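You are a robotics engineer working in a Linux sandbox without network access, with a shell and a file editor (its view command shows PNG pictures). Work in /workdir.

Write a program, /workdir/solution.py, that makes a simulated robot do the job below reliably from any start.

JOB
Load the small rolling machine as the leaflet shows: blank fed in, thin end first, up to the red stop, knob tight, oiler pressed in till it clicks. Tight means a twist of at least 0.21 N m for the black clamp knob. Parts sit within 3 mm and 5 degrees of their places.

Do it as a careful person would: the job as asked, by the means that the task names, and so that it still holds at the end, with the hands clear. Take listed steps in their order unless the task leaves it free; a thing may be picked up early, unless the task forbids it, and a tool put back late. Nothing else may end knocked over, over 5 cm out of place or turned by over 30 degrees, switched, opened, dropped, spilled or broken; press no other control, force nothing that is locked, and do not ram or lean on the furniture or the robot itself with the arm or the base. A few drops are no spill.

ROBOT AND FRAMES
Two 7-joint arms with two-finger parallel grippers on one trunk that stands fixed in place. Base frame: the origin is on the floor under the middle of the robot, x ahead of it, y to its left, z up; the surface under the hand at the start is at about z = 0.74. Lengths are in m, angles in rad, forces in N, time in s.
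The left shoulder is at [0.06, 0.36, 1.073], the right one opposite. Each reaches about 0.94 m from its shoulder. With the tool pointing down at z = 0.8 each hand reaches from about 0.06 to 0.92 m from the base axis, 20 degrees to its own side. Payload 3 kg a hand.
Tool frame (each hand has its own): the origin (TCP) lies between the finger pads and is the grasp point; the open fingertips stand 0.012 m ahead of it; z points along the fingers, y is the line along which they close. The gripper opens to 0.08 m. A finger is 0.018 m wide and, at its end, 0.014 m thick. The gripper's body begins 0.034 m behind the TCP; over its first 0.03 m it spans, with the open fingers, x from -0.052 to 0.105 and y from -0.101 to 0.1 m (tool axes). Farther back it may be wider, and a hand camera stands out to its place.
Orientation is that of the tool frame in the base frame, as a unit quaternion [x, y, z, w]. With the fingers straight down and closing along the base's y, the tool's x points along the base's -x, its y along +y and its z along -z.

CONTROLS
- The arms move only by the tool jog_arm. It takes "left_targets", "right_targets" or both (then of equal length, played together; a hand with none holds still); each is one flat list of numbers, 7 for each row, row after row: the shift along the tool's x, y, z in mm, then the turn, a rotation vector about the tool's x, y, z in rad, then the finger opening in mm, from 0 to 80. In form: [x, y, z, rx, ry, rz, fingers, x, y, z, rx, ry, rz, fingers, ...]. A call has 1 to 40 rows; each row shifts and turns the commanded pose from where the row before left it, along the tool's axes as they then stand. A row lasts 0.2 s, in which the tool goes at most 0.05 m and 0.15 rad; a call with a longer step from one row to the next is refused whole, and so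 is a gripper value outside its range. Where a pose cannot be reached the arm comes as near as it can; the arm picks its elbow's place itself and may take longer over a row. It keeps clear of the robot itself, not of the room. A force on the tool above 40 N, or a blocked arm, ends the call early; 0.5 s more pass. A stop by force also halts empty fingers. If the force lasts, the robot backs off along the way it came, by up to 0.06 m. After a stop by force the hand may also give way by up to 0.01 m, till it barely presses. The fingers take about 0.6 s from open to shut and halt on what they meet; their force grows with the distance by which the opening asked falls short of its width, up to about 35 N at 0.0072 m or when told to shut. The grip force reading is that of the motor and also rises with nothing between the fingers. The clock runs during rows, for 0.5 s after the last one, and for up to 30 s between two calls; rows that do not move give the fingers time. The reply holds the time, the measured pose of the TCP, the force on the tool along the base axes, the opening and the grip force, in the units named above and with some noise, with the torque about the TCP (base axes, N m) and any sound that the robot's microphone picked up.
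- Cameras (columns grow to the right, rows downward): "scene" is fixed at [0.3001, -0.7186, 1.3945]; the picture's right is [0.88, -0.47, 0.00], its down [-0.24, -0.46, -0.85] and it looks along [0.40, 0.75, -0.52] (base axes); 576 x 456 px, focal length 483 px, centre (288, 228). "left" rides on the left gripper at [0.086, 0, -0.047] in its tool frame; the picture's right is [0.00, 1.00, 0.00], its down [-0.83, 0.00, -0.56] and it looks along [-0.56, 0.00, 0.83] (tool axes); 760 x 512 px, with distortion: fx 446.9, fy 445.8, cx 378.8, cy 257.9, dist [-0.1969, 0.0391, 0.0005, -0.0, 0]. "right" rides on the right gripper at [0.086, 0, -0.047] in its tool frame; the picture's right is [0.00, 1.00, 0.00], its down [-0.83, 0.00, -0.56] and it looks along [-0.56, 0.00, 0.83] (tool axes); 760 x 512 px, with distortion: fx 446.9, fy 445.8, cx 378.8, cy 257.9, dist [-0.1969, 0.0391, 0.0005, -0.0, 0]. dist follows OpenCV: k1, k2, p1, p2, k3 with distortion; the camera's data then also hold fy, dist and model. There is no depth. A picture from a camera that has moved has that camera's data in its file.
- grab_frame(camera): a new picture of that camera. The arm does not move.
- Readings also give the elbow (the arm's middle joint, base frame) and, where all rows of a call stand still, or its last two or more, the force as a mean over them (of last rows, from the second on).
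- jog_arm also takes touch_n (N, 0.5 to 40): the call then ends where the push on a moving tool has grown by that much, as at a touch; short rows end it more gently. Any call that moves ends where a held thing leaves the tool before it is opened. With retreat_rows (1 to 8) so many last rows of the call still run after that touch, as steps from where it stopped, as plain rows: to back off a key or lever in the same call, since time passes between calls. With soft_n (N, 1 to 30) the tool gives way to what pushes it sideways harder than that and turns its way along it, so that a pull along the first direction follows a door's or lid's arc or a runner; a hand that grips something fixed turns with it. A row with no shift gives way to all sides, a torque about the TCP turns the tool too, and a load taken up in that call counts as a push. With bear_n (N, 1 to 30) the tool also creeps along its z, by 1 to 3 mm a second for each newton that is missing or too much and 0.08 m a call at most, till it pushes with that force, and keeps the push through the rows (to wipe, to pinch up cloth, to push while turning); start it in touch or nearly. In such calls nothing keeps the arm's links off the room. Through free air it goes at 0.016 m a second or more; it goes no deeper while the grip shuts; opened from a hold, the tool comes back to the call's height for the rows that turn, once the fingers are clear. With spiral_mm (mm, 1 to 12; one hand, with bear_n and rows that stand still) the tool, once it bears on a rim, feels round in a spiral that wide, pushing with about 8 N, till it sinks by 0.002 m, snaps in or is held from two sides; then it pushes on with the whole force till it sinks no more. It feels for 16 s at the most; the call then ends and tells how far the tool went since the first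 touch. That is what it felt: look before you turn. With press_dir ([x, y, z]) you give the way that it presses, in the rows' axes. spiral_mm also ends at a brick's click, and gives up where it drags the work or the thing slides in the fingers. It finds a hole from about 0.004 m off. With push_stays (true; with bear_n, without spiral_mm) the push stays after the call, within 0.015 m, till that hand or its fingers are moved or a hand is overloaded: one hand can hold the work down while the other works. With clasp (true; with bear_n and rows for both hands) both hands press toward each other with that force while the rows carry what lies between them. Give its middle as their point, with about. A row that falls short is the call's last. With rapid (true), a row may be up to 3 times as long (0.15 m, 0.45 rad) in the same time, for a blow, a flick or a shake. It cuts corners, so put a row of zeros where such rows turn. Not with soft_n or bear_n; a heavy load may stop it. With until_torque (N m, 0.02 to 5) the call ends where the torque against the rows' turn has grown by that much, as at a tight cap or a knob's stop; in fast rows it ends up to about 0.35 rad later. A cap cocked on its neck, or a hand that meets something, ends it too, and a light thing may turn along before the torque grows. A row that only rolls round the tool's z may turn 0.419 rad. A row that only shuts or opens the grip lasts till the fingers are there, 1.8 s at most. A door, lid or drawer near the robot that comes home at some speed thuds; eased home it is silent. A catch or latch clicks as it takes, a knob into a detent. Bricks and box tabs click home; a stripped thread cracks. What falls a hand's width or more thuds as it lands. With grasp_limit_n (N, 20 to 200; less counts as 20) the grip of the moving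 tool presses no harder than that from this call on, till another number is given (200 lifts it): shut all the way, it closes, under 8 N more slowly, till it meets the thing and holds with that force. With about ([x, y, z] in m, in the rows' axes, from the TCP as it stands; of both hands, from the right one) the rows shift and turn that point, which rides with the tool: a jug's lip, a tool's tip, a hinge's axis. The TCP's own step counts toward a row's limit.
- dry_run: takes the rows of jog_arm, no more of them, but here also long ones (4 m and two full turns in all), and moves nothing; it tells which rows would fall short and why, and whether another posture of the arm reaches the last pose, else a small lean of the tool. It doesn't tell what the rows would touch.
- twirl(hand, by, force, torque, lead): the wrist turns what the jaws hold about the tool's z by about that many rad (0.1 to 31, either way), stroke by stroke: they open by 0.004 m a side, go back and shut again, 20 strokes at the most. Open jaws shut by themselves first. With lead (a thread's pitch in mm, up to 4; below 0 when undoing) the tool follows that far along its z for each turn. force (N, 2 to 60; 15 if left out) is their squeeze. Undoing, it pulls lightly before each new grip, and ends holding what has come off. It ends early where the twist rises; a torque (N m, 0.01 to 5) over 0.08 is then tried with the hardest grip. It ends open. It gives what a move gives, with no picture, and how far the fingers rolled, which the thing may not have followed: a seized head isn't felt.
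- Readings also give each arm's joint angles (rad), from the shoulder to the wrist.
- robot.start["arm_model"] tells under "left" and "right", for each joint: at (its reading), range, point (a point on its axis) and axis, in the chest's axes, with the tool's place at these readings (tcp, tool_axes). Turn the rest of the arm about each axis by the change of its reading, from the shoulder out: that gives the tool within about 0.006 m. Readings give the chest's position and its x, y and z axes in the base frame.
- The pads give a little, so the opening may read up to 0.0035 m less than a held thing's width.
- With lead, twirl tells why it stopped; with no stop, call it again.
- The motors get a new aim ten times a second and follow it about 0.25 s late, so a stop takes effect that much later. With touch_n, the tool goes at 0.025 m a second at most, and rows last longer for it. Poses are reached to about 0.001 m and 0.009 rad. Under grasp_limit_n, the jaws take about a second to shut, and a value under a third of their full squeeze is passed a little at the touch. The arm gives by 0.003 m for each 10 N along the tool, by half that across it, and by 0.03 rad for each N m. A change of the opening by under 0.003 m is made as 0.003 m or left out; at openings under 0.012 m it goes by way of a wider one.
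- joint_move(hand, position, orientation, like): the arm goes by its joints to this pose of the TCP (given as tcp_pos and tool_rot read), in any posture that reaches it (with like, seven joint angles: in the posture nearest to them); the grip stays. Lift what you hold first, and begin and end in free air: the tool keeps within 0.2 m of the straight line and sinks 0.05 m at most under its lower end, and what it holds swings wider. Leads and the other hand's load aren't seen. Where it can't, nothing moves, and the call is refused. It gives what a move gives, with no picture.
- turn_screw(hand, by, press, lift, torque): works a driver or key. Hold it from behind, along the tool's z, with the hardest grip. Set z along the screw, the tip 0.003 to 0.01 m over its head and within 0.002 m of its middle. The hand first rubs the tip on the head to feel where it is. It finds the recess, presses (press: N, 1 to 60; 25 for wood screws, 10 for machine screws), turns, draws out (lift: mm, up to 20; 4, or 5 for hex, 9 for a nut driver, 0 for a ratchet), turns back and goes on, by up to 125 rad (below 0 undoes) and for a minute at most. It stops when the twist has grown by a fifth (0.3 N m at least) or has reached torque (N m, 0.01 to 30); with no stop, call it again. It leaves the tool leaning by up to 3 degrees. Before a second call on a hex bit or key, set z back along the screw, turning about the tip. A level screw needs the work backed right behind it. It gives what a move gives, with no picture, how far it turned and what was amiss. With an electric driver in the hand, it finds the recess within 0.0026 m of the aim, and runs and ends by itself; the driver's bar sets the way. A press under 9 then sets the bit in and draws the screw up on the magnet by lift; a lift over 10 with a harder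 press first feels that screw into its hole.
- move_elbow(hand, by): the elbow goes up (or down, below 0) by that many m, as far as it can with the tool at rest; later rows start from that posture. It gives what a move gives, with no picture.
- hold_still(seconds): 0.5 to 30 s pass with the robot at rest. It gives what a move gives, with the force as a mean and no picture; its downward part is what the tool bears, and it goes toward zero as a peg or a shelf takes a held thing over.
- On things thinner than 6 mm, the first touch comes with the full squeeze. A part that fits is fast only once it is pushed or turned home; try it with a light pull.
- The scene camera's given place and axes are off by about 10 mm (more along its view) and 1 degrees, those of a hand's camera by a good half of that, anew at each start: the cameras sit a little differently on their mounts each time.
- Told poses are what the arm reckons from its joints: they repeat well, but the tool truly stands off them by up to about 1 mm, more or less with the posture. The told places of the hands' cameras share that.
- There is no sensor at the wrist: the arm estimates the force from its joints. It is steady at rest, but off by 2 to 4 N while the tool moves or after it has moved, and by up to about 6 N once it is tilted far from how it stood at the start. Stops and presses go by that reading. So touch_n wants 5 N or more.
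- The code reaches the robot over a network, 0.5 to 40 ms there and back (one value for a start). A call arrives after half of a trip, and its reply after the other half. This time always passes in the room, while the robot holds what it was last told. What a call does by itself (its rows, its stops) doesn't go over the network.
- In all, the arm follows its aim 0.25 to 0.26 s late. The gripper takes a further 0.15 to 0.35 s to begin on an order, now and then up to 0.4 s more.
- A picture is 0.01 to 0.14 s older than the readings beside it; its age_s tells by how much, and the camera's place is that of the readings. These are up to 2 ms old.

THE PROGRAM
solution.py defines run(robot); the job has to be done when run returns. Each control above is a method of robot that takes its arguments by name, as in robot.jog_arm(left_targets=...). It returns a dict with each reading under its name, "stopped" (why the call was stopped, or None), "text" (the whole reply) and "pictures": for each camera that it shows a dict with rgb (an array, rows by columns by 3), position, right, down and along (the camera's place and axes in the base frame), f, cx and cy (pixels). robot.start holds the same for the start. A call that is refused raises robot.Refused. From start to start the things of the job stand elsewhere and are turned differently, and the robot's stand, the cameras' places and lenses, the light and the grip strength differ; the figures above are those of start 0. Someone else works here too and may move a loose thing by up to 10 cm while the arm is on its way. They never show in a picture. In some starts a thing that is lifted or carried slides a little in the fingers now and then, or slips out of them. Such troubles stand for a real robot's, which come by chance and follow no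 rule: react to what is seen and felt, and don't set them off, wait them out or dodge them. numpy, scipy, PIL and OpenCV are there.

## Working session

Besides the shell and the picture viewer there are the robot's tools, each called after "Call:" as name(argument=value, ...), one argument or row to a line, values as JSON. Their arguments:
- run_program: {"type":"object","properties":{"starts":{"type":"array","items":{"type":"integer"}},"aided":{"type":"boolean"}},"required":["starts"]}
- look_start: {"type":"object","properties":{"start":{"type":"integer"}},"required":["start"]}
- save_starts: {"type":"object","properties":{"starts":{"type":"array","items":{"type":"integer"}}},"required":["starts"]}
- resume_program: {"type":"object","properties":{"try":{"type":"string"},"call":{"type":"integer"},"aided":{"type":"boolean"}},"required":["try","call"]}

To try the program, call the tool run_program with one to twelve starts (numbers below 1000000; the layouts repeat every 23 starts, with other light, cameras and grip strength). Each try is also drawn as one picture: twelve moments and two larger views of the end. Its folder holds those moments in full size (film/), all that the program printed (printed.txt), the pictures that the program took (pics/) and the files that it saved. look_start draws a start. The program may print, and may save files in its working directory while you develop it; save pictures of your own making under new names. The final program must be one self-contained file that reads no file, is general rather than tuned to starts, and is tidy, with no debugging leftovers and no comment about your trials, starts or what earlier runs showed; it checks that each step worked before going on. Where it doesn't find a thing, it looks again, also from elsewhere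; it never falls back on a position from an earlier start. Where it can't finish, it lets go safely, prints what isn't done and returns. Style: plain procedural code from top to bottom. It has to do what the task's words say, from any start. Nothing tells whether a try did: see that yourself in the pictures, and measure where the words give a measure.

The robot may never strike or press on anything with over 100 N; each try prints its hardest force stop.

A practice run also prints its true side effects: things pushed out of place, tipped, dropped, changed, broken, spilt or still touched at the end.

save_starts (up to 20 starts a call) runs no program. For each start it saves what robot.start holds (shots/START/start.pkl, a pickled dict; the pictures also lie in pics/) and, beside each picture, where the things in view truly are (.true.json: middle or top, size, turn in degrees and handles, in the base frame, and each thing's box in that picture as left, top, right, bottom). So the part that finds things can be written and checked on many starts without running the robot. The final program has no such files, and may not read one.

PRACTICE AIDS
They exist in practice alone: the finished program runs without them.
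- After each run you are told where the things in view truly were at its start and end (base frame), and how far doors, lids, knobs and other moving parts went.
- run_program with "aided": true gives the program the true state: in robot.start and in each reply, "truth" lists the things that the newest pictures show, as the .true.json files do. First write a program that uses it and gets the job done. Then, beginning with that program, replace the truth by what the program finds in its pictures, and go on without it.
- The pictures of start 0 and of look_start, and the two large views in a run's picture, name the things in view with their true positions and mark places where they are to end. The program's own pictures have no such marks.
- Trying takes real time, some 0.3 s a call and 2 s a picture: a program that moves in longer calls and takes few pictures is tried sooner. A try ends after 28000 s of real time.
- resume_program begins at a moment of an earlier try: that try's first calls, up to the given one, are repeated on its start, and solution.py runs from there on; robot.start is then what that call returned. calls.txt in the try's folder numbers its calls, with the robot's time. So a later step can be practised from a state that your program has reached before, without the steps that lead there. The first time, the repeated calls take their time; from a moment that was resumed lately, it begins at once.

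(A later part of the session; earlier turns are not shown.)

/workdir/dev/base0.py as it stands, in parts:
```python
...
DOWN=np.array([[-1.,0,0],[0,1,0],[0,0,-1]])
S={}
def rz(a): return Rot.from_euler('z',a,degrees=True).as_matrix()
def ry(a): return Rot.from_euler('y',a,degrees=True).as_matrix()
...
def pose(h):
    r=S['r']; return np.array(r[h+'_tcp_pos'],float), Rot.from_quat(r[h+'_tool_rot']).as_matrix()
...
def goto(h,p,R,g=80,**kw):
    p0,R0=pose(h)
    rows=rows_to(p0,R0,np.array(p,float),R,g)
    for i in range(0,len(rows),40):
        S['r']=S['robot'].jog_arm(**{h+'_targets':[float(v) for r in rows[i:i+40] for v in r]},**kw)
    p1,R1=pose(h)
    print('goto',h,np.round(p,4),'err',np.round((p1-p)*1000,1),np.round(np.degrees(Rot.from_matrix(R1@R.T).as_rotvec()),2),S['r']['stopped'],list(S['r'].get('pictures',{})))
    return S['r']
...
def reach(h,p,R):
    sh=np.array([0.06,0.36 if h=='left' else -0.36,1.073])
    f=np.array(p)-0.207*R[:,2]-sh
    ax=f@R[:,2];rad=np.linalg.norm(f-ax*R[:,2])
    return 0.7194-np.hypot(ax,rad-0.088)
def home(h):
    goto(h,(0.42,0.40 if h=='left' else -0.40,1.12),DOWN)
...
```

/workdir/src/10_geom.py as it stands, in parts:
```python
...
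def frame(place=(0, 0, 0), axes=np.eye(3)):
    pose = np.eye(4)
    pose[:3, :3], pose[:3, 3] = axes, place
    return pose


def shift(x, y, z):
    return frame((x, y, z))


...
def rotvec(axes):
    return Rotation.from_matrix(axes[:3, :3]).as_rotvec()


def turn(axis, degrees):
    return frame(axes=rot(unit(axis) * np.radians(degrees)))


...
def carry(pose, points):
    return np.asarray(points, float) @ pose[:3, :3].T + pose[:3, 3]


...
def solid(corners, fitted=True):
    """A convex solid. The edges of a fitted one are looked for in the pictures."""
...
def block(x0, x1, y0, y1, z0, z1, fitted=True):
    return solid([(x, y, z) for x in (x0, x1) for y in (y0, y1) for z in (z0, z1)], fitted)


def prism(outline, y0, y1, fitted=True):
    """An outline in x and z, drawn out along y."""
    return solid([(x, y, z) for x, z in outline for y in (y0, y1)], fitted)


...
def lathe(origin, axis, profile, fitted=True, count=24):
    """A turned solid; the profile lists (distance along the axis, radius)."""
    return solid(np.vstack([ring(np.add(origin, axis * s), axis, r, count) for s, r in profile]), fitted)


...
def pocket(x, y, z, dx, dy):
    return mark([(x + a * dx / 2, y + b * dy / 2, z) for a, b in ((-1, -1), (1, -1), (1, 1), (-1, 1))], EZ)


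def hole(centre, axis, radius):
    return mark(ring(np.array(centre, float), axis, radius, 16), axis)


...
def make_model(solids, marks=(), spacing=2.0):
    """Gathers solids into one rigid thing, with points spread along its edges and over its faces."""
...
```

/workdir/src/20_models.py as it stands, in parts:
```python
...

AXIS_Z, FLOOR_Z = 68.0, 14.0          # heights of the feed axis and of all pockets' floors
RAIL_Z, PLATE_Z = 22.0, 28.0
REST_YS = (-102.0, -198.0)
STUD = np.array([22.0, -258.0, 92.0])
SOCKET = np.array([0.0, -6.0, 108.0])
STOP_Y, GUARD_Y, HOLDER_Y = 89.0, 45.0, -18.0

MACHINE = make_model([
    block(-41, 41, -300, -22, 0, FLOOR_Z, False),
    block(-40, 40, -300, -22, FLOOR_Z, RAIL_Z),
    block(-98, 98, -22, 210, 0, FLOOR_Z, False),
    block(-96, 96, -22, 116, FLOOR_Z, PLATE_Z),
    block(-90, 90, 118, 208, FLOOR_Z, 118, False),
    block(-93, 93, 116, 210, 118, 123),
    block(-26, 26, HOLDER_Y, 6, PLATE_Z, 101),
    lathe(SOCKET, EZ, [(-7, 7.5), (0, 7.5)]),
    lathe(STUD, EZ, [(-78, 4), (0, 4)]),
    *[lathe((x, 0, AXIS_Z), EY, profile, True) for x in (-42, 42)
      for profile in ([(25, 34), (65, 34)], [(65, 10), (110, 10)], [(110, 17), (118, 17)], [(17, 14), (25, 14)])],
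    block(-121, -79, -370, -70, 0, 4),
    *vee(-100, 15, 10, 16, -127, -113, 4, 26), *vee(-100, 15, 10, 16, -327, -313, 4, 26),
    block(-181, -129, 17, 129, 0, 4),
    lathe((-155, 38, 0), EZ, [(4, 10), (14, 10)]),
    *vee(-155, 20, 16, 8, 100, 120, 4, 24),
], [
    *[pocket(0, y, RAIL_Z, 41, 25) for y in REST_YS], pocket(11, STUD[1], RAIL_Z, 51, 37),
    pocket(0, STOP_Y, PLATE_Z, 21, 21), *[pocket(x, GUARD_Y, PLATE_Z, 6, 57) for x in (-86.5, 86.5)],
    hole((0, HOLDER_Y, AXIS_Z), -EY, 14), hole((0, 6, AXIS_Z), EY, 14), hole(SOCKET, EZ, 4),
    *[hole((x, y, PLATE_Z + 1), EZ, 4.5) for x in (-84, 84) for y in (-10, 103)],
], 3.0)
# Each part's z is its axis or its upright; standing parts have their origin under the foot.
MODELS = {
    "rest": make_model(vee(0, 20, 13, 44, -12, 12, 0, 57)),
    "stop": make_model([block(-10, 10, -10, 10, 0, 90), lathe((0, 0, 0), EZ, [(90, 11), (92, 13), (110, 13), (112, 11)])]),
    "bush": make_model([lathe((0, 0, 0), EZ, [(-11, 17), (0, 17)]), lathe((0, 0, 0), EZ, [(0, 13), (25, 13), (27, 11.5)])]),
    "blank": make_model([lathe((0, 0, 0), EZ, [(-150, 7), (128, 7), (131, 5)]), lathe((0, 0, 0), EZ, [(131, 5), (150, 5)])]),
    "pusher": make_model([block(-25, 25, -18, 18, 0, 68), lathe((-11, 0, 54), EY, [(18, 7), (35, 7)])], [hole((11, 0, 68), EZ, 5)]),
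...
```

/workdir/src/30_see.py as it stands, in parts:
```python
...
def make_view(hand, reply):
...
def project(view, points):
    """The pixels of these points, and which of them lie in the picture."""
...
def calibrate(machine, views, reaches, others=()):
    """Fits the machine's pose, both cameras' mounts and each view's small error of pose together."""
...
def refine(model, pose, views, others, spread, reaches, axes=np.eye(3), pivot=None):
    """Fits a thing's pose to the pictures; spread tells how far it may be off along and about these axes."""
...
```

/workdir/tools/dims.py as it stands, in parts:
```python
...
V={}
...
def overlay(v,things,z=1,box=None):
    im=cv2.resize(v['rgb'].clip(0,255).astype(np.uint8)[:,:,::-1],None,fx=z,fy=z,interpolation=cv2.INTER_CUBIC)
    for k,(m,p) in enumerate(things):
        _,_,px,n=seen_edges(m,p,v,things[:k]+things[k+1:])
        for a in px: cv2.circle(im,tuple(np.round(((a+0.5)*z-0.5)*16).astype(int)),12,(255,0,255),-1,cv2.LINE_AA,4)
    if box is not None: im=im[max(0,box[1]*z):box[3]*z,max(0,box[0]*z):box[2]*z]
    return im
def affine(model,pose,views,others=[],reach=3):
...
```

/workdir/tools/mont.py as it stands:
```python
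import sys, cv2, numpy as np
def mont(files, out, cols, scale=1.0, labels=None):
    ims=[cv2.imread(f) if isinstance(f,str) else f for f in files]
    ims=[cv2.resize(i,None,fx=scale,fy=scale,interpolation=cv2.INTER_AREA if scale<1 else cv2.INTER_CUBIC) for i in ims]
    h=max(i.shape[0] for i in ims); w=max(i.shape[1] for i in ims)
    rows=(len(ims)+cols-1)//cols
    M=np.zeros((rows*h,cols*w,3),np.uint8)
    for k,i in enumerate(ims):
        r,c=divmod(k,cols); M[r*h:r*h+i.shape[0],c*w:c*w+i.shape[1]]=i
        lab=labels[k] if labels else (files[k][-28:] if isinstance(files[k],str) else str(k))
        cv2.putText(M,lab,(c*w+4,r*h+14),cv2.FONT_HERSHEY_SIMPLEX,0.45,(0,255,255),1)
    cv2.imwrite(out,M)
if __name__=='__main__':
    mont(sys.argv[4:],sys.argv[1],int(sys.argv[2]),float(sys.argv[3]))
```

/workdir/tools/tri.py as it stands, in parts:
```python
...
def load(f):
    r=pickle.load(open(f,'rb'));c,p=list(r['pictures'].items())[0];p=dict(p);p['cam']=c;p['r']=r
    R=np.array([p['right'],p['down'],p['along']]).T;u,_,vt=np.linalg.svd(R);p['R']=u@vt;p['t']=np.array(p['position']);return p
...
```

View /workdir/view/o.png

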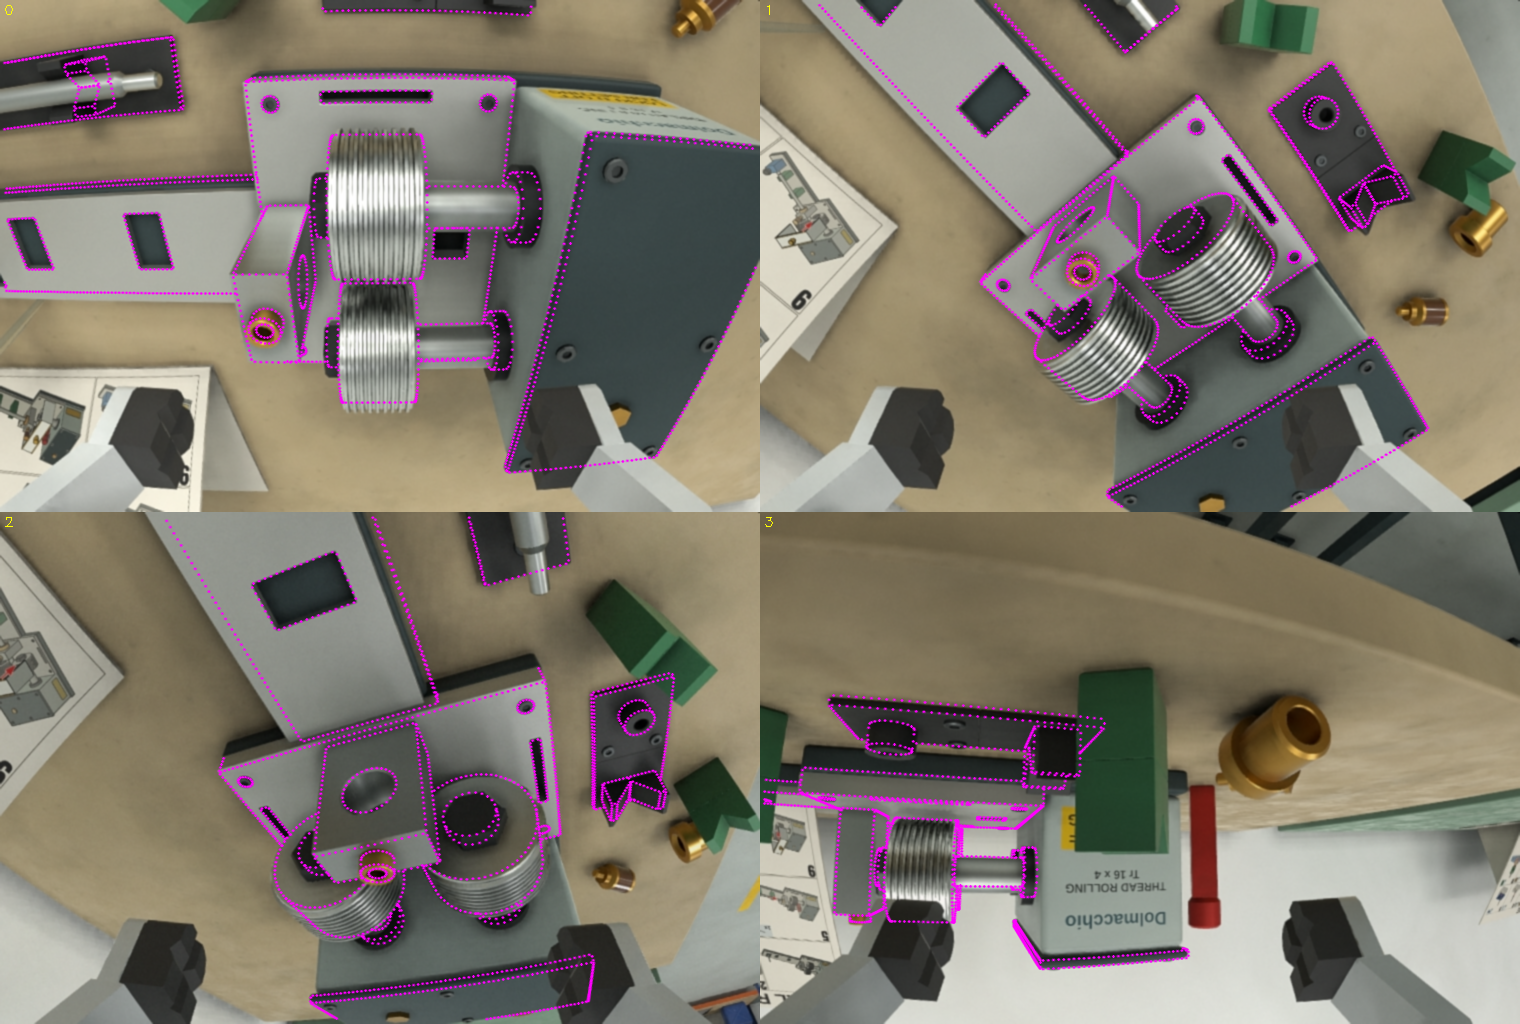

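```bash
cd /workdir; python3 - <<'E'
s=open('src/20_models.py').read()
s=s.replace("block(-41, 41, -300, -22, 0, FLOOR_Z, False)","block(-35, 48, -301, -22, 0, FLOOR_Z, False)")
s=s.replace("block(-40, 40, -300, -22, FLOOR_Z, RAIL_Z)","block(-34, 47, -300, -23, FLOOR_Z, RAIL_Z)")
s=s.replace("block(-96, 96, -22, 116","block(-96, 96, -23, 116")
s=s.replace("-18.0\n","-19.0\n").replace("HOLDER_Y, 6, PLATE_Z, 101","HOLDER_Y, 6.5, PLATE_Z, 100").replace("[(-7, 7.5), (0, 7.5)]","[(-9, 8), (0, 8)]").replace("-6.0, 108.0","-6.0, 109.0")
s=s.replace("[(25, 34), (65, 34)]","[(25, 37), (65, 37)]").replace("[(110, 17), (118, 17)]","[(109, 19), (118, 19)]").replace("[(17, 14), (25, 14)]","[(17, 16), (25, 16)]")
s=s.replace("block(-121, -79, -370","block(-122, -78, -370")
s=s.replace("*vee(-100, 15, 10, 16, -127, -113, 4, 26), *vee(-100, 15, 10, 16, -327, -313, 4, 26)","*vee(-100, 17, 10, 16, -133, -117, 4, 26), *vee(-100, 17, 10, 16, -323, -307, 4, 26)")
s=s.replace("[(4, 10), (14, 10)]","[(4, 11), (15, 11)]").replace("16, 8, 100, 120","16, 8, 100, 122")
s=s.replace("41, 25","40.6, 24.6").replace("51, 37","50.6, 36.6").replace("21, 21","20.6, 20.6").replace("PLATE_Z + 1), EZ","PLATE_Z + 0.6), EZ")
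open('src/20_models.py','w').write(s)
E
cat > /tmp/a.py <<'E'
exec(open('/workdir/tools/dims.py').read())
vs=list(V.values())
M=calibrate(M,vs,[6,4,3,2,2]);print(M[:3,3],np.degrees(rotvec(M)))
for h in MOUNT: print(h,MOUNT[h][:3,3],np.degrees(rotvec(MOUNT[h])))
affine(MACHINE,M,vs,reach=6)
pickle.dump((M,MOUNT,{k:v['off'] for k,v in V.items()}),open('/workdir/tools/cal19.pkl','wb'))
def crop(n,box,z): return overlay(V[n],[(MACHINE,M)],z,box)
mont([crop('r2',(330,0,580,170),3),crop('a2',(160,130,410,300),3),crop('a3',(330,90,580,260),3),crop('b5',(330,220,580,390),3)],'/workdir/view/o.png',2)
E
python3 /tmp/a.py | cut -d' ' -f1,1-200 | sed -E 's/ lo .*->//'
```

```text
[785.8  100.01 739.9 ] [-0.    0.01  0.03]
left [ 5.22  2.2  -2.08] [-0.63  0.38  0.48]
right [-0.66 -1.35  2.1 ] [ 0.14  0.47 -0.64]
1 [ -33.3 -300.1   13.8] [ 47.3 -23.8  21.8] n 5318 in 0.58
3 [-96.1 -23.3  15.7] [ 96.3 116.4  28. ] n 4061 in 0.61
5 [-93.2 115.9 117.5] [ 92.8 209.7 123. ] n 3331 in 0.48
6 [-26.  -19.4  28.1] [ 26.1   6.7 100.3] n 2092 in 0.67
7 [ -7.7 -14.2 100.6] [  8.    1.6 109.4] n 554 in 0.59
8 [  18.8 -261.4   14. ] [  26.5 -254.3   92. ] n 775 in 0.42
9 [-79.   25.4  31.2] [ -5.2  64.6 104.7] n 2045 in 0.16
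10 [-52.   65.3  58.2] [-31.5 110.   77.1] n 322 in 0.25
11 [-61.8 109.   49.6] [-23.1 117.9  88. ] n 623 in 0.32
12 [-57.8  17.   52.3] [-27.   25.5  83.8] n 442 in 0.26
13 [ 6.8 25.4 31.3] [ 78.4  64.  104.9] n 1126 in 0.22
14 [32.6 65.3 59.2] [ 49.7 110.   78.4] n 239 in 0.40
15 [ 24.3 109.   49.8] [ 62.2 116.8  89.6] n 550 in 0.44
16 [26.5 16.2 53.9] [57.9 24.9 85.5] n 150 in 0.35
17 [-122.1 -369.9    0.2] [-78.2 -69.9   4.2] n 4438 in 0.57
18 [-117.1 -134.2    4. ] [ -99.5 -117.5   26. ] n 788 in 0.12
19 [ -99.6 -133.1    4.5] [ -83.2 -117.3   25.8] n 757 in 0.09
20 [-117.6 -323.6    3.4] [ -99.5 -308.    26.4] n 569 in 0.09
21 [ -99.5 -323.5    3.9] [ -83.4 -306.9   25.8] n 503 in 0.07
22 [-181.1   16.8    0.9] [-129.   128.9    3.6] n 2308 in 0.61
23 [-165.9   27.7    4.5] [-144.4   49.6   15.6] n 681 in 0.47
24 [-175.5  100.6    4.3] [-155.4  123.4   24.4] n 695 in 0.24
25 [-155.3  100.7    4.4] [-134.1  124.    23.7] n 872 in 0.29
26 [ -20.2 -114.    21.8] [ 20.  -89.3  21.8] n 887 in 0.78
27 [ -20.4 -210.1   21.9] [  20.  -185.6   21.9] n 738 in 0.84
28 [ -14.3 -276.3   22. ] [  35.9 -239.6   22. ] n 770 in 0.74
29 [-10.1  78.6  28. ] [10.2 99.3 28. ] n 207 in 0.59
30 [-89.4  16.1  28. ] [-83.7  73.5  28. ] n 848 in 0.74
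31 [83.6 15.8 28.2] [89.5 73.3 28.2] n 233 in 0.68
32 [-13.7 -18.9  54.7] [ 13.5 -18.9  83.5] n 308 in 0.43
34 [ -4.2 -10.4 109. ] [  4.2  -2.  109. ] n 192 in 0.50
35 [-88.5 -14.   28.3] [-79.5  -4.8  28.3] n 338 in 0.62
36 [-88.5  98.6  28.4] [-79.4 107.5  28.4] n 266 in 0.68
37 [ 79.7 -14.   28.4] [88.7 -5.  28.4] n 206 in 0.74
38 [80.  98.6 28.2] [ 89.  107.3  28.2] n 86 in 0.67
```

View /workdir/view/o.png

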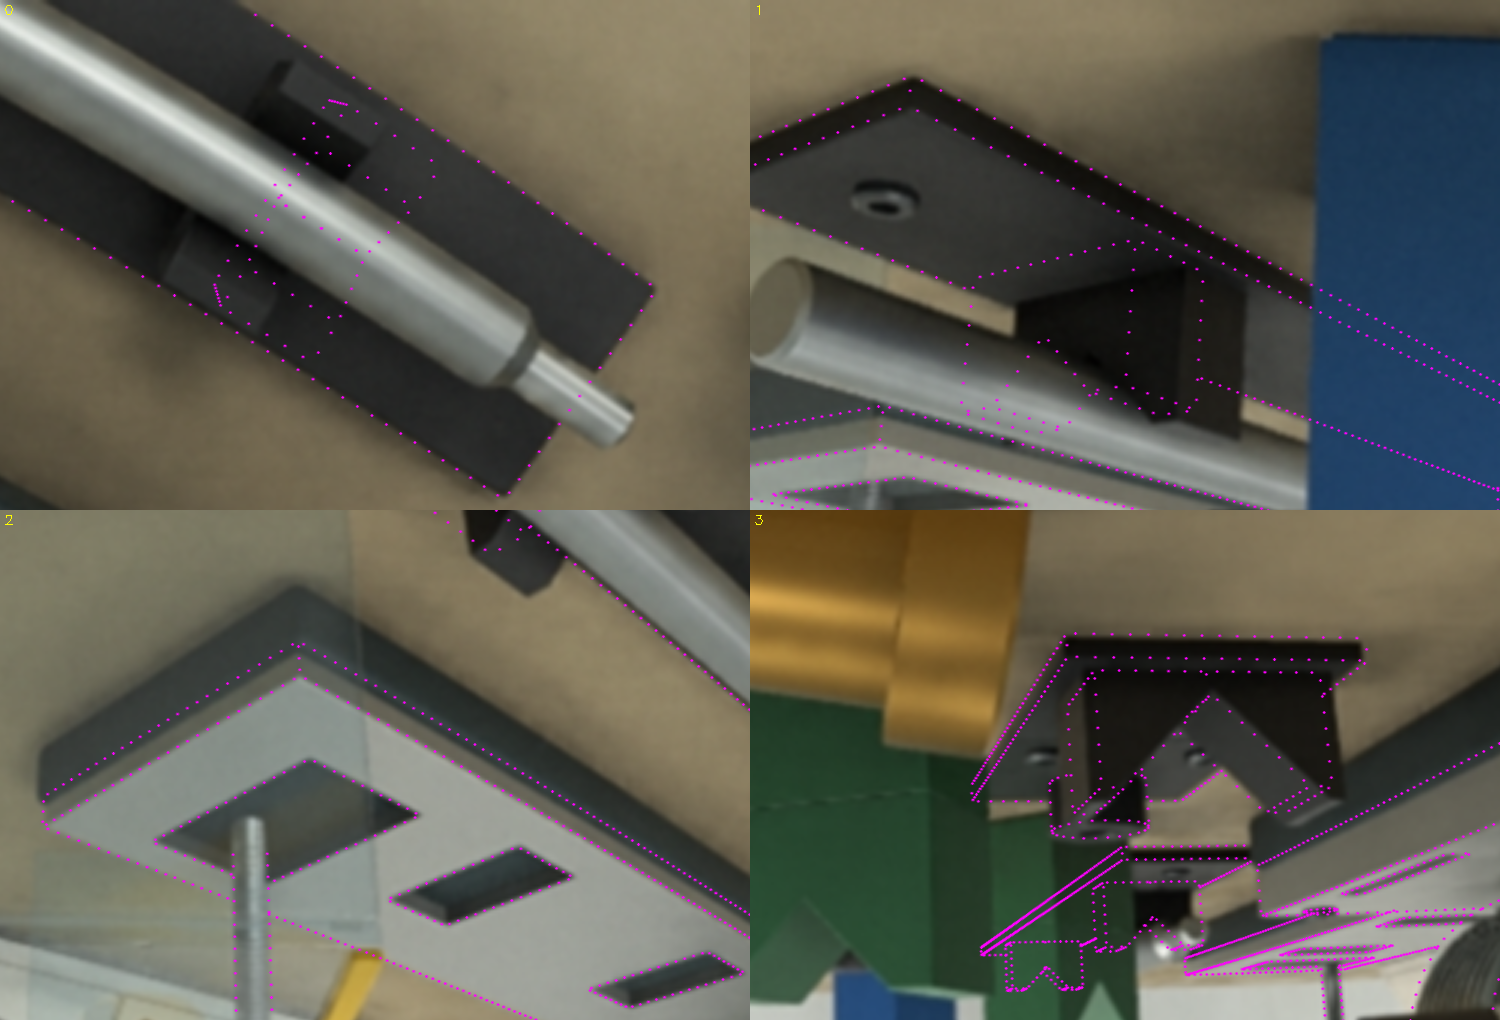

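```bash
cd /workdir; python3 - <<'E'
s=open('src/20_models.py').read()
s=s.replace("block(-34, 47, -300, -23, FLOOR_Z, RAIL_Z)","block(-33.5, 47.3, -300, -23, FLOOR_Z, RAIL_Z)")
s=s.replace("68.0, 14.0 ","68.0, 16.0 ").replace("block(-96, 96, -23, 116,","block(-96.2, 96.2, -23.3, 116.3,").replace("-19.0\n","-19.3\n").replace("6.5, PLATE_Z, 100","6.7, PLATE_Z, 100.2").replace("-6.0, 109.0","-6.2, 109.0")
s=s.replace("lathe((x, 0, AXIS_Z), EY, profile, True)","lathe((x, 0, AXIS_Z), EY, profile, False, 12)").replace("[(-78, 4), (0, 4)]","[(-76, 4), (0, 4)]").replace("[22.0, -258.0","[22.4, -258.0")
s=s.replace("*vee(-100, 17, 10, 16, -133, -117, 4, 26), *vee(-100, 17, 10, 16, -323, -307, 4, 26)","*vee(-100, 17, 13, 16, -143, -127, 4, 29, False), *vee(-100, 17, 13, 16, -313, -297, 4, 29, False)")
s=s.replace("*vee(-155, 20, 16, 8, 100, 122, 4, 24)","*vee(-155, 22, 18, 8, 100, 123, 4, 26, False)").replace("(-155, 38, 0)","(-155, 38.6, 0)").replace("(15, 11)]","(15.5, 11)]")
s=s.replace("for y in (-10, 103)","for y in (-9.5, 103)").replace("PLATE_Z + 0.6","PLATE_Z + 0.4").replace("(-102.0, -198.0)","(-101.7, -197.8)").replace("89.0, 45.0","89.0, 44.7").replace("pocket(11, STUD","pocket(10.9, STUD").replace("6, 57)","5.8, 57.4)")
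open('src/20_models.py','w').write(s)
E
cat >> tools/dims.py <<'E'
def loadcal():
    global M
    M,m,o=pickle.load(open('/workdir/tools/cal19.pkl','rb'));MOUNT.update(m)
    for k in o: V[k]['off']=o[k]
def lying(x,y,z,yaw,dip=0): return shift(x,y,z)@turn(EZ,yaw)@turn(EY,90+dip)
def crop(n,things,k,size,z):
    m,p=things[k];c=project(V[n],carry(p,m['middle'])[None])[0][0].astype(int)
    return overlay(V[n],things,z,(c[0]-size,c[1]-size,c[0]+size,c[1]+size))
E
cat > /tmp/a.py <<'E'
exec(open('/workdir/tools/dims.py').read())
vs=list(V.values());loadcal()
M=calibrate(M,vs,[3,2,2]);print(M[:3,3])
pickle.dump((M,MOUNT,{k:v['off'] for k,v in V.items()}),open('/workdir/tools/cal19.pkl','wb'))
z=M[2,3]
P=[('rest',shift(635,68,z)@turn(EZ,45+90)),('rest',shift(568,226,z)@turn(EZ,120+90)),('stop',shift(745,351,z)@turn(EZ,-66)),
('bush',lying(573,288,z+16.8,183,9)),('blank',lying(685.8,-120,z+26,90)),('pusher',shift(614,-222.5,z)@turn(EZ,148+90+0)),('knob',shift(585,-120,z)@turn(EZ,-36)),
('oiler',lying(640+23*np.cos(np.radians(133)-np.pi/2)*-1,329-23*np.sin(np.radians(47)),z+12,47)),('guard',shift(794,-202,z)@turn(EZ,-51+90))]
T=[(MODELS[n],p) for n,p in P]
for k,(n,p) in enumerate(P):
    oth=[(MACHINE,M)]+T[:k]+T[k+1:]
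    sp=[5,5,0.01,1e-4,1e-4,0.1] if n not in('bush','oiler','blank') else [5,5,2,.03,.03,0.1]
    p=refine(MODELS[n],p,vs,oth,sp,[10,8,6,4,3,3]);T[k]=(MODELS[n],p)
    print(n,carry(p,MODELS[n]['middle']),p[:3,3],p[:3,0],p[:3,2]);affine(MODELS[n],p,vs,oth,4)
T.append((MACHINE,M))
pickle.dump([p for m,p in T],open('/workdir/tools/parts19.pkl','wb'))
mont([crop('b5',T,1,90,2),crop('b3',T,2,140,1),crop('l7',T,3,60,3),crop('b5',T,3,90,2),crop('a2',T,5,120,2)[60:420,60:420],crop('r8',T,5,90,2),crop('a0',T,6,60,3),crop('r6',T,6,45,4),crop('l7',T,7,45,4),crop('b5',T,7,60,3),crop('r7',T,8,180,1),crop('a3',T,8,180,1)],'/workdir/view/o.png',4)
E
python3 /tmp/a.py
```

```text
[785.74  99.95 740.43]
rest [635.4   68.28 768.93] [635.4   68.28 740.43] [-0.71  0.71 -0.  ] [-0.  0.  1.]
0 lo [-20. -12.   0.] hi [ 0. 12. 57.] -> [-20.  -11.9   1.2] [-0.2 11.9 57.1] n 1887 in 0.73
1 lo [  0. -12.   0.] hi [20. 12. 57.] -> [  0.3 -11.9   0.7] [19.9 11.9 57.1] n 1786 in 0.70
rest [568.48 227.1  768.93] [568.48 227.1  740.43] [-0.87 -0.49 -0.  ] [-0.  0.  1.]
0 lo [-20. -12.   0.] hi [ 0. 12. 57.] -> [-19.9 -11.9   1.3] [-0.  11.9 57.2] n 1155 in 0.71
1 lo [  0. -12.   0.] hi [20. 12. 57.] -> [  0.3 -11.9   1.2] [19.9 11.9 57.2] n 1170 in 0.73
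stop [746.34 351.44 796.43] [746.34 351.44 740.43] [ 0.39 -0.92 -0.  ] [ 0. -0.  1.]
0 lo [-10. -10.   0.] hi [10. 10. 90.] -> [-10.   -9.8   1. ] [ 9.8  9.8 89. ] n 1136 in 0.48
1 lo [-13. -13.  90.] hi [ 13.  13. 112.] -> [-12.7 -13.4  90.1] [ 12.3  12.6 112.3] n 644 in 0.50
bush [565.31 288.96 755.85] [573.2  289.48 757.1 ] [ 0.16  0.01 -0.99] [-0.99 -0.06 -0.16]
0 lo [-17. -17. -11.] hi [17. 17.  0.] -> [-17.  -16.7 -11.1] [16.8 16.9  0.3] n 660 in 0.55
1 lo [-13. -13.   0.] hi [13. 13. 27.] -> [-13.1 -13.    0.3] [13.3 12.9 26.8] n 702 in 0.55
blank [ 685.63 -121.05  766.17] [ 685.63 -121.05  766.17] [ 0.02  0.   -1.  ] [-0.  1.  0.]
0 lo [  -7.   -7. -150.] hi [  7.   7. 131.] -> [  -7.    -7.1 -149.5] [  7.    7.1 130.6] n 3669 in 0.71
1 lo [ -5.  -5. 131.] hi [  5.   5. 150.] -> [ -4.6  -4.5 131.2] [  4.5   4.5 150.5] n 841 in 0.55
pusher [ 621.95 -227.47  774.42] [ 614.74 -222.98  740.42] [-0.53 -0.85 -0.  ] [-0. -0.  1.]
0 lo [-25. -18.   0.] hi [25. 18. 68.] -> [-25.  -18.    0.4] [24.9 18.  67.9] n 2137 in 0.70
1 lo [-18.  18.  47.] hi [-4. 35. 61.] -> [-17.7  17.9  46.8] [-4.1 35.  61.1] n 293 in 0.35
2 lo [ 6.19 -4.81 68.  ] hi [15.81  4.81 68.  ] -> [ 7.3 -4.2 67.9] [16.3  4.3 67.9] n 160 in 0.47
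knob [ 584.8  -120.9   752.42] [ 584.8  -120.9   740.42] [ 0.8 -0.6  0. ] [-0.  0.  1.]
0 lo [-8. -8.  0.] hi [ 8.  8. 10.] -> [-8.4 -7.6 -0.1] [ 8.3  9.4 10. ] n 92 in 0.60
1 lo [-13.86 -16.    10.  ] hi [13.86 16.   24.  ] -> [-14.1 -15.8   9.6] [14.2 15.8 24.1] n 995 in 0.30
oiler [638.14 330.18 752.72] [622.8  313.04 752.91] [-0.   -0.01 -1.  ] [ 0.67  0.75 -0.01]
0 lo [-3.5 -3.5  0. ] hi [3.5 3.5 9. ] -> [-3.3 -3.7  0.2] [3.2 3.1 9.1] n 325 in 0.06
1 lo [-6. -6.  9.] hi [ 6.  6. 15.] -> [-6.3 -6.4  9.1] [ 5.8  6.9 14.3] n 297 in 0.17
2 lo [-11. -11.  15.] hi [11. 11. 42.] -> [-11.  -11.   14.6] [11.4 11.4 41.9] n 638 in 0.13
3 lo [-12. -12.  42.] hi [12. 12. 46.] -> [-11.9 -12.5  41.9] [11.5 11.8 45.9] n 733 in 0.06
guard [ 792.45 -202.31  855.42] [ 792.45 -202.31  740.42] [ 0.78  0.63 -0.  ] [0. 0. 1.]
0 lo [-89. -28. 104.] hi [ 89. -25. 106.] -> [-88.1 -28.7 103.8] [ 90.  -24.9 105.2] n 2842 in 0.28
1 lo [-89.  25. 104.] hi [ 89.  28. 106.] -> [-88.4  25.7 104.1] [ 89.5  28.1 105.8] n 3032 in 0.31
2 lo [ -7.  -7. 106.] hi [  7.   7. 114.] -> [ -7.8  -7.  106.3] [  8.    6.7 112.7] n 225 in 0.27
3 lo [-12. -12. 114.] hi [ 12.  12. 126.] -> [-11.1 -12.4 113. ] [ 13.   11.2 125.5] n 818 in 0.31
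4 lo [-87. -28.   0.] hi [-87.  28. 104.] -> [-86.9 -29.1   0.1] [-86.9  27.8 103.6] n 887 in 0.24
5 lo [-87. -28.   0.] hi [-87.  28. 104.] -> [-86.2 -27.9   0.4] [-86.2  28.4 104.6] n 568 in 0.27
6 lo [ 87. -28.   0.] hi [ 87.  28. 104.] -> [ 86.2 -28.4   0.5] [ 86.2  27.8 104.5] n 1428 in 0.18
7 lo [ 87. -28.   0.] hi [ 87.  28. 104.] -> [ 87.7 -28.   -0.2] [ 87.7  27.8 105.5] n 193 in 0.24
```

View /workdir/view/o.png

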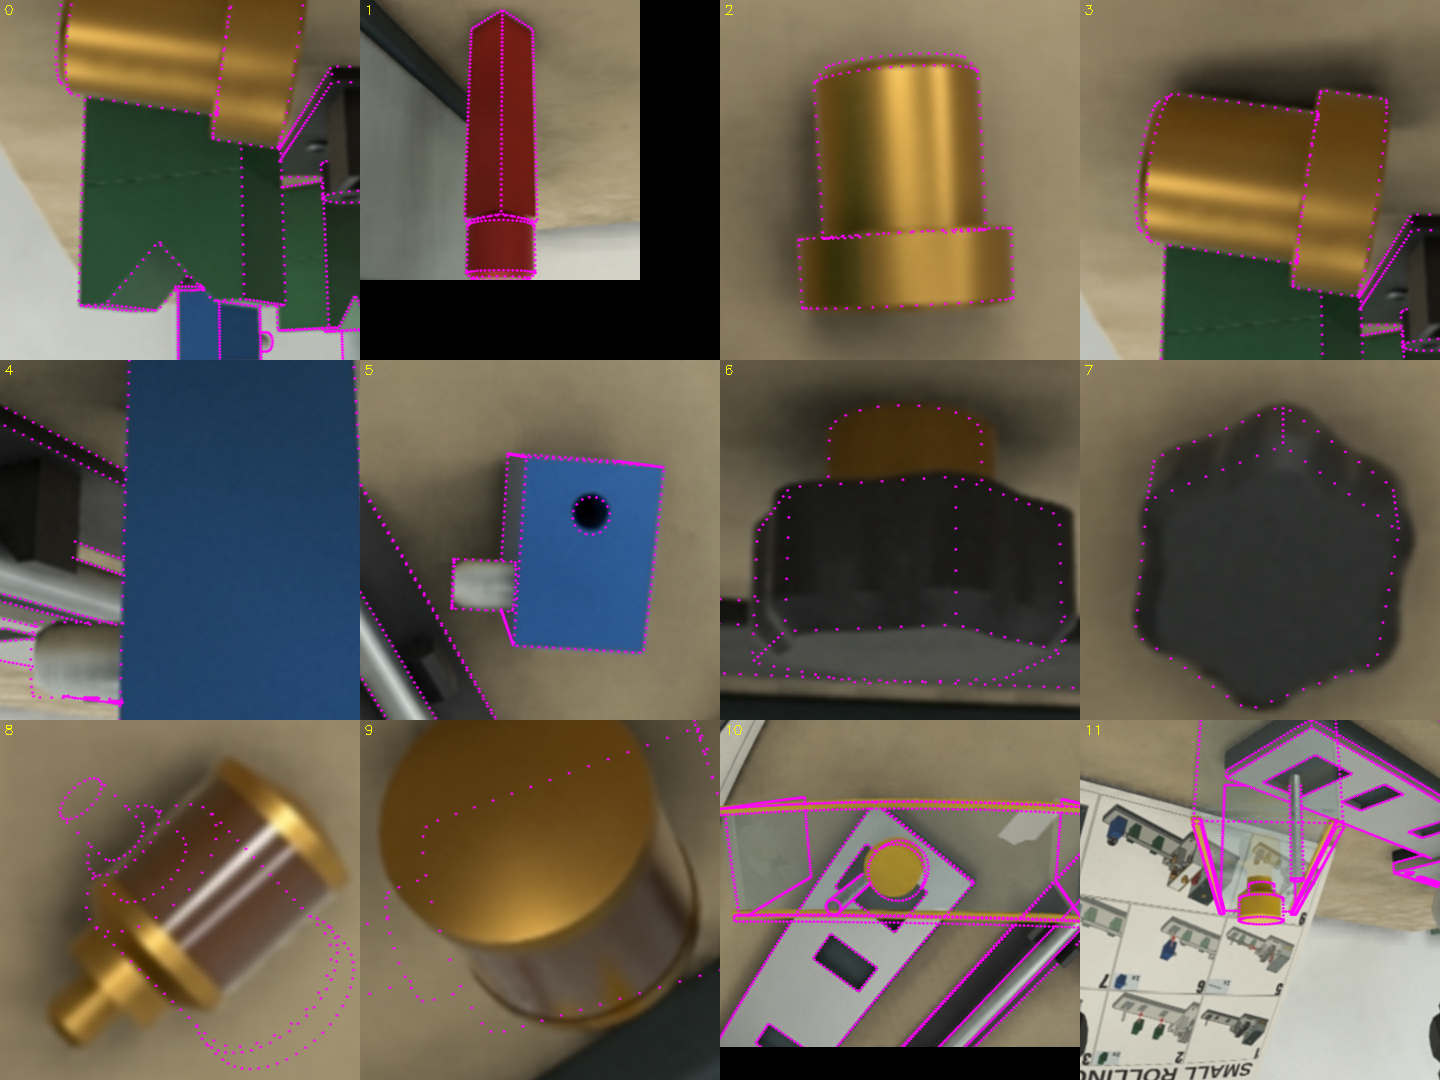

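```bash
cd /workdir; python3 - <<'E'
s=open('src/20_models.py').read()
i=s.index('MODELS = {')
s=s[:i]+'''def turned(*profiles):
    return [lathe((0, 0, 0), EZ, profile) for profile in profiles]


def star(z, radius):
    angles = np.radians(np.add.outer(np.arange(6) * 60, (-13, -5, 5, 13))).ravel()
    radii = radius * np.tile((0.94, 1, 1, 0.94), 6)
    return np.c_[radii * np.cos(angles), radii * np.sin(angles), np.full(24, z)]


MODELS = {
    "rest": make_model(vee(0, 20, 13, 44, -12, 12, 0, 57)),
    "stop": make_model([block(-10, 10, -10, 10, 0, 89)] + turned([(89, 10.5), (91.5, 13), (110, 13), (112, 11)])),
    "bush": make_model(turned([(-11, 17), (0, 17)], [(0, 13), (25, 13), (27, 11.5)])),
    "blank": make_model(turned([(-150, 7), (127, 7), (130, 4.5)], [(130, 4.5), (150, 4.5)])),
    "pusher": make_model([block(-25, 25, -18, 18, 0, 68), lathe((-11, 0, 54), EY, [(18, 7), (31, 7), (35, 5.5)])],
                         [hole((11.5, 0, 68), EZ, 4.6)]),
    "knob": make_model(turned([(0, 9), (9.5, 9)]) + [solid(np.vstack([star(9.5, 16.4), star(20, 16.4), star(22, 14.5)]))]),
    "oiler": make_model(turned([(0, 3), (1, 4), (9, 4)], [(9, 7), (14, 7)], [(14, 9), (16, 12), (18, 12)],
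                               [(18, 11), (42, 11)], [(42, 12), (45, 12), (46, 9)])),
    "guard": make_model([block(-89, 89, -28, -24, 103, 104.5), block(-89, 89, 24, 28, 103, 104.5)]
                        + turned([(104, 7), (112, 7)], [(112, 10), (114, 12), (123, 12), (125, 10.5)])),
}

'''
open('src/20_models.py','w').write(s)
E
cat > /tmp/a.py <<'E'
exec(open('/workdir/tools/dims.py').read())
vs=list(V.values());loadcal()
ps=pickle.load(open('/workdir/tools/parts19.pkl','rb'))
N='rest rest stop bush blank pusher knob oiler guard'.split()
ps[7]=lying(640+23*np.cos(np.radians(-43)),329+23*np.sin(np.radians(-43)),752,137)
ps[6]=ps[6]@turn(EZ,30)
ps[8]=shift(794.5,-202,740.2)@turn(EZ,39)
T=[(MODELS[n],p) for n,p in zip(N,ps)]
for k in (6,7,8):
    n=N[k];p=ps[k]
    oth=[(MACHINE,M)]+T[:k]+T[k+1:]
    sp=[5,5,0.01,1e-4,1e-4,0.1] if n not in('bush','oiler','blank') else [5,5,.3,.001,.001,0.1]
    p=refine(MODELS[n],p,vs,oth,sp,[10,8,6,4,3,3]);T[k]=(MODELS[n],p)
    print(n,carry(p,MODELS[n]['middle']),p[:3,3],p[:3,0],p[:3,2]);affine(MODELS[n],p,vs,oth,4)
T.append((MACHINE,M))
pickle.dump([p for m,p in T],open('/workdir/tools/parts19.pkl','wb'))
def cr(n,k,loc,size,z):
    c=project(V[n],carry(T[k][1],loc)[None])[0][0].astype(int)
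    return overlay(V[n],T,z,(c[0]-size,c[1]-size,c[0]+size,c[1]+size))
mont([crop('a0',T,6,60,3),crop('r6',T,6,45,4),crop('l7',T,7,45,4),cr('b5',7,(0,0,35),60,3),cr('b2',7,(0,0,30),60,3),cr('l3',7,(0,0,10),45,4),cr('a3',8,(0,0,115),36,5),cr('a3',8,(-88,24,102),36,5),cr('a1',8,(0,0,112),36,5),cr('r7',8,(-88,24,102),36,5),cr('a3',8,(-88,24,0),36,5),cr('a4',8,(0,0,112),45,4)],'/workdir/view/o.png',4)
E
python3 /tmp/a.py
```

```text
knob [ 585.58 -119.88  751.43] [ 585.58 -119.88  740.43] [ 0.99 -0.1  -0.  ] [0. 0. 1.]
0 lo [-9. -9.  0.] hi [9.  9.  9.5] -> [-8.7 -8.8 -0.1] [8.6 8.3 9.5] n 89 in 0.63
1 lo [-16.34 -14.86   9.5 ] hi [16.34 14.86 22.  ] -> [-16.7 -15.    9.7] [16.4 14.9 22.9] n 1147 in 0.39
oiler [640.46 330.71 752.19] [657.14 314.87 752.2 ] [ 0. -0. -1.] [-0.72  0.69 -0.  ]
0 lo [-4. -4.  0.] hi [4. 4. 9.] -> [-3.8 -3.6 -0.4] [3.  4.2 9. ] n 612 in 0.47
1 lo [-7. -7.  9.] hi [ 7.  7. 14.] -> [-8.  -7.5  8.5] [ 7.3  7.6 13.7] n 354 in 0.58
2 lo [-12. -12.  14.] hi [12. 12. 18.] -> [-11.9 -11.9  13.8] [11.8 12.  19. ] n 907 in 0.47
3 lo [-11. -11.  18.] hi [11. 11. 42.] -> [-10.8 -11.   17.9] [10.4 11.1 42.4] n 390 in 0.38
4 lo [-12. -12.  42.] hi [12. 12. 46.] -> [-12.  -11.9  42.6] [12.5 11.8 44.5] n 621 in 0.39
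guard [ 794.68 -202.01  854.18] [ 794.69 -202.    740.18] [0.78 0.63 0.  ] [-0. -0.  1.]
0 lo [-89. -28. 103.] hi [ 89.  -24.  104.5] -> [-89.1 -28.1 102.8] [ 89.2 -24.1 104. ] n 2861 in 0.60
1 lo [-89.  24. 103.] hi [ 89.   28.  104.5] -> [-89.1  24.  102.8] [ 89.2  27.9 104.1] n 3067 in 0.51
2 lo [ -7.  -7. 104.] hi [  7.   7. 112.] -> [ -6.6  -6.5 102.6] [  6.6   6.6 113.3] n 267 in 0.55
3 lo [-12. -12. 112.] hi [ 12.  12. 125.] -> [-11.7 -12.  111. ] [ 11.9  11.8 126.2] n 971 in 0.33
```

View /workdir/view/o.png

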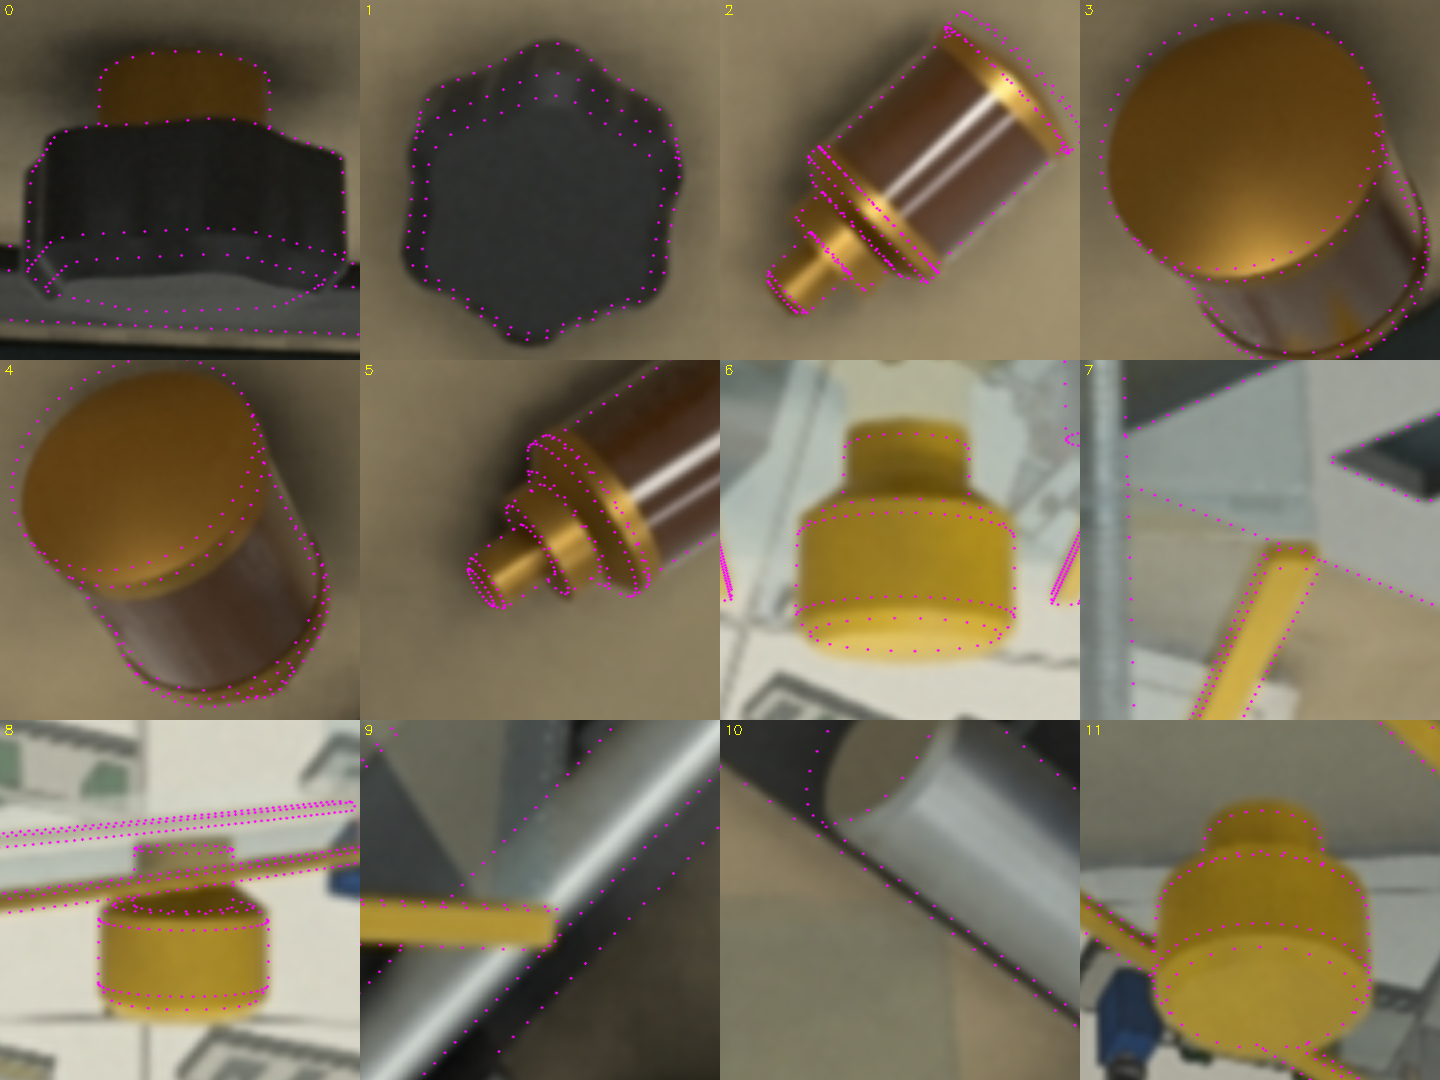

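```bash
cd /workdir; python3 - <<'E'
s=open('src/20_models.py').read()
s=s.replace("turned([(0, 9), (9.5, 9)]) + [solid(np.vstack([star(9.5, 16.4), star(20, 16.4), star(22, 14.5)]))]","turned([(0, 8.7), (9.5, 8.7)]) + [solid(np.vstack([star(9.5, 16.4), star(20.5, 16.4), star(22, 14.5)]))]")
s=s.replace("[(0, 3), (1, 4), (9, 4)], [(9, 7), (14, 7)], [(14, 9), (16, 12), (18, 12)],\n                               [(18, 11), (42, 11)], [(42, 12), (45, 12), (46, 9)]","[(0, 3), (1, 3.8), (9, 3.8)], [(9, 7.5), (14, 7.5)], [(14, 9), (16, 12), (18.5, 12)],\n                               [(18.5, 11), (41, 11)], [(41, 12), (43.3, 12), (45.5, 5)]")
s=s.replace("103, 104.5","102.8, 104").replace("[(104, 7), (112, 7)], [(112, 10), (114, 12), (123, 12), (125, 10.5)]","[(102.5, 6.5), (110, 6.5)], [(110, 6.5), (113, 12), (125, 12), (126, 11)]")
s+='''# The hand in the tool's frame, and one finger with its pad on the plane y = 0.
HAND = make_model([
    solid([(x * a, y * b, z) for x, y, z in ((18, 96, -34), (22, 103, -42), (23, 103, -100), (32, 32, -98), (18, 100, -126))
           for a in (-1, 1) for b in (-1, 1)]),
    block(-52, -20, -18, 18, -92, -50),
    prism([(76, -56), (98, -39), (112, -60), (90, -76)], -14, 14),
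    prism([(88, -56), (92, -66), (28, -100), (24, -88)], -6, 6),
    lathe((0, 0, 0), EZ, [(-160, 46), (-104, 46)], count=12),
])
FINGER = make_model([
    block(-9, 9, 0, 14, -6, 12),
    solid([(x * a, y, z) for x, y, z in ((9, 0, -6), (9, 14, 0), (10.5, 8, -22), (10.5, 26, -20), (10.5, 8, -34), (10.5, 26.5, -34))
           for a in (-1, 1)]),
])

'''
open('src/20_models.py','w').write(s)
E
cat > /tmp/a.py <<'E'
exec(open('/workdir/tools/dims.py').read())
loadcal();ims=[]
for n in ['h0','h1','h4','h5']:
    r=pickle.load(open(f'/workdir/runs/005_start19/{n}.pkl','rb'));v=make_view(list(r['pictures'])[0],r)
    T=frame(np.array(r['left_tcp_pos'])*1000,Rotation.from_quat(r['left_tool_rot']).as_matrix());w=r['left_grip_width']*500
    th=[(HAND,T),(FINGER,T@shift(0,w,0)),(FINGER,T@turn(EZ,180)@shift(0,w,0))]
    c=project(v,carry(T,(10,0,-60))[None])[0][0].astype(int)
    if n=='h5': ims.append(overlay(v,th,2,(200,262,560,512)));print((inv(T)@v['told']).round(3))
    else: ims.append(overlay(v,th,2,(c[0]-180,c[1]-140,c[0]+180,c[1]+110)))
mont(ims,'/workdir/view/o.png',2)
import json
for s in (15,19):
  for c in ('left','right','scene'): print([t for t in json.load(open(f'/workdir/shots/{s}/pics/000_{c}.true.json'))['things'] if t['name']=='leaflet'])
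E
python3 /tmp/a.py
cat dev/base0.py > solution.py; cat >> solution.py <<'E'
def run(robot):
    S['robot']=robot;S['r']=robot.start
    import time
    home('left');home('right')
    t=time.time()
    r=robot.dry_run(right_targets=[-300,200,100,0,0,0,80, 0,0,0,0,0.5,0,80,0,0,0,0,0,2.5,80,0,0,0,0,0,-5,80,-300,0,0,0,0,0,80]);print(time.time()-t,r)
    r=robot.dry_run(right_targets=[-300,200,100,0,0,0,80, 0,0,0,0,0.5,0,80]);print(time.time()-t,r)
    rng=np.random.default_rng(1);log=[]
    for h in ('left','right'):
        sg=1 if h=='left' else -1
        for k in range(22):
            while 1:
                p=np.array([rng.uniform(.55,.85),sg*rng.uniform(-.05,.45),1.0]);az=rng.uniform(-180,180);tl=rng.uniform(0,50)
                R=rz(az)@ry(-tl)@rz(-az)@rz(rng.uniform(-80,80))@DOWN
                if reach(h,p,R)>0.004 and (p+R@[.105,0,-.04])[2]>.93: break
            p0,R0=pose(h);q0=S['r'][h+'_joint angles']
            goto(h,p,R);r=S['r']
            log.append((h,p0,R0,q0,p,R,r[h+'_joint angles'],pose(h),r['text'],r['t'],r[h+'_force'],r[h+'_torque']))
        print(r['text'])
        home(h)
    pickle.dump(log,open('log.pkl','wb'))
E
```

```text
Traceback (most recent call last):
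  File "/tmp/a.py", line 5, in <module>
    T=frame(np.array(r['left_tcp_pos'])*1000,Rotation.from_quat(r['left_tool_rot']).as_matrix());w=r['left_grip_width']*500
                     ~^^^^^^^^^^^^^^^^
KeyError: 'left_tcp_pos'
```

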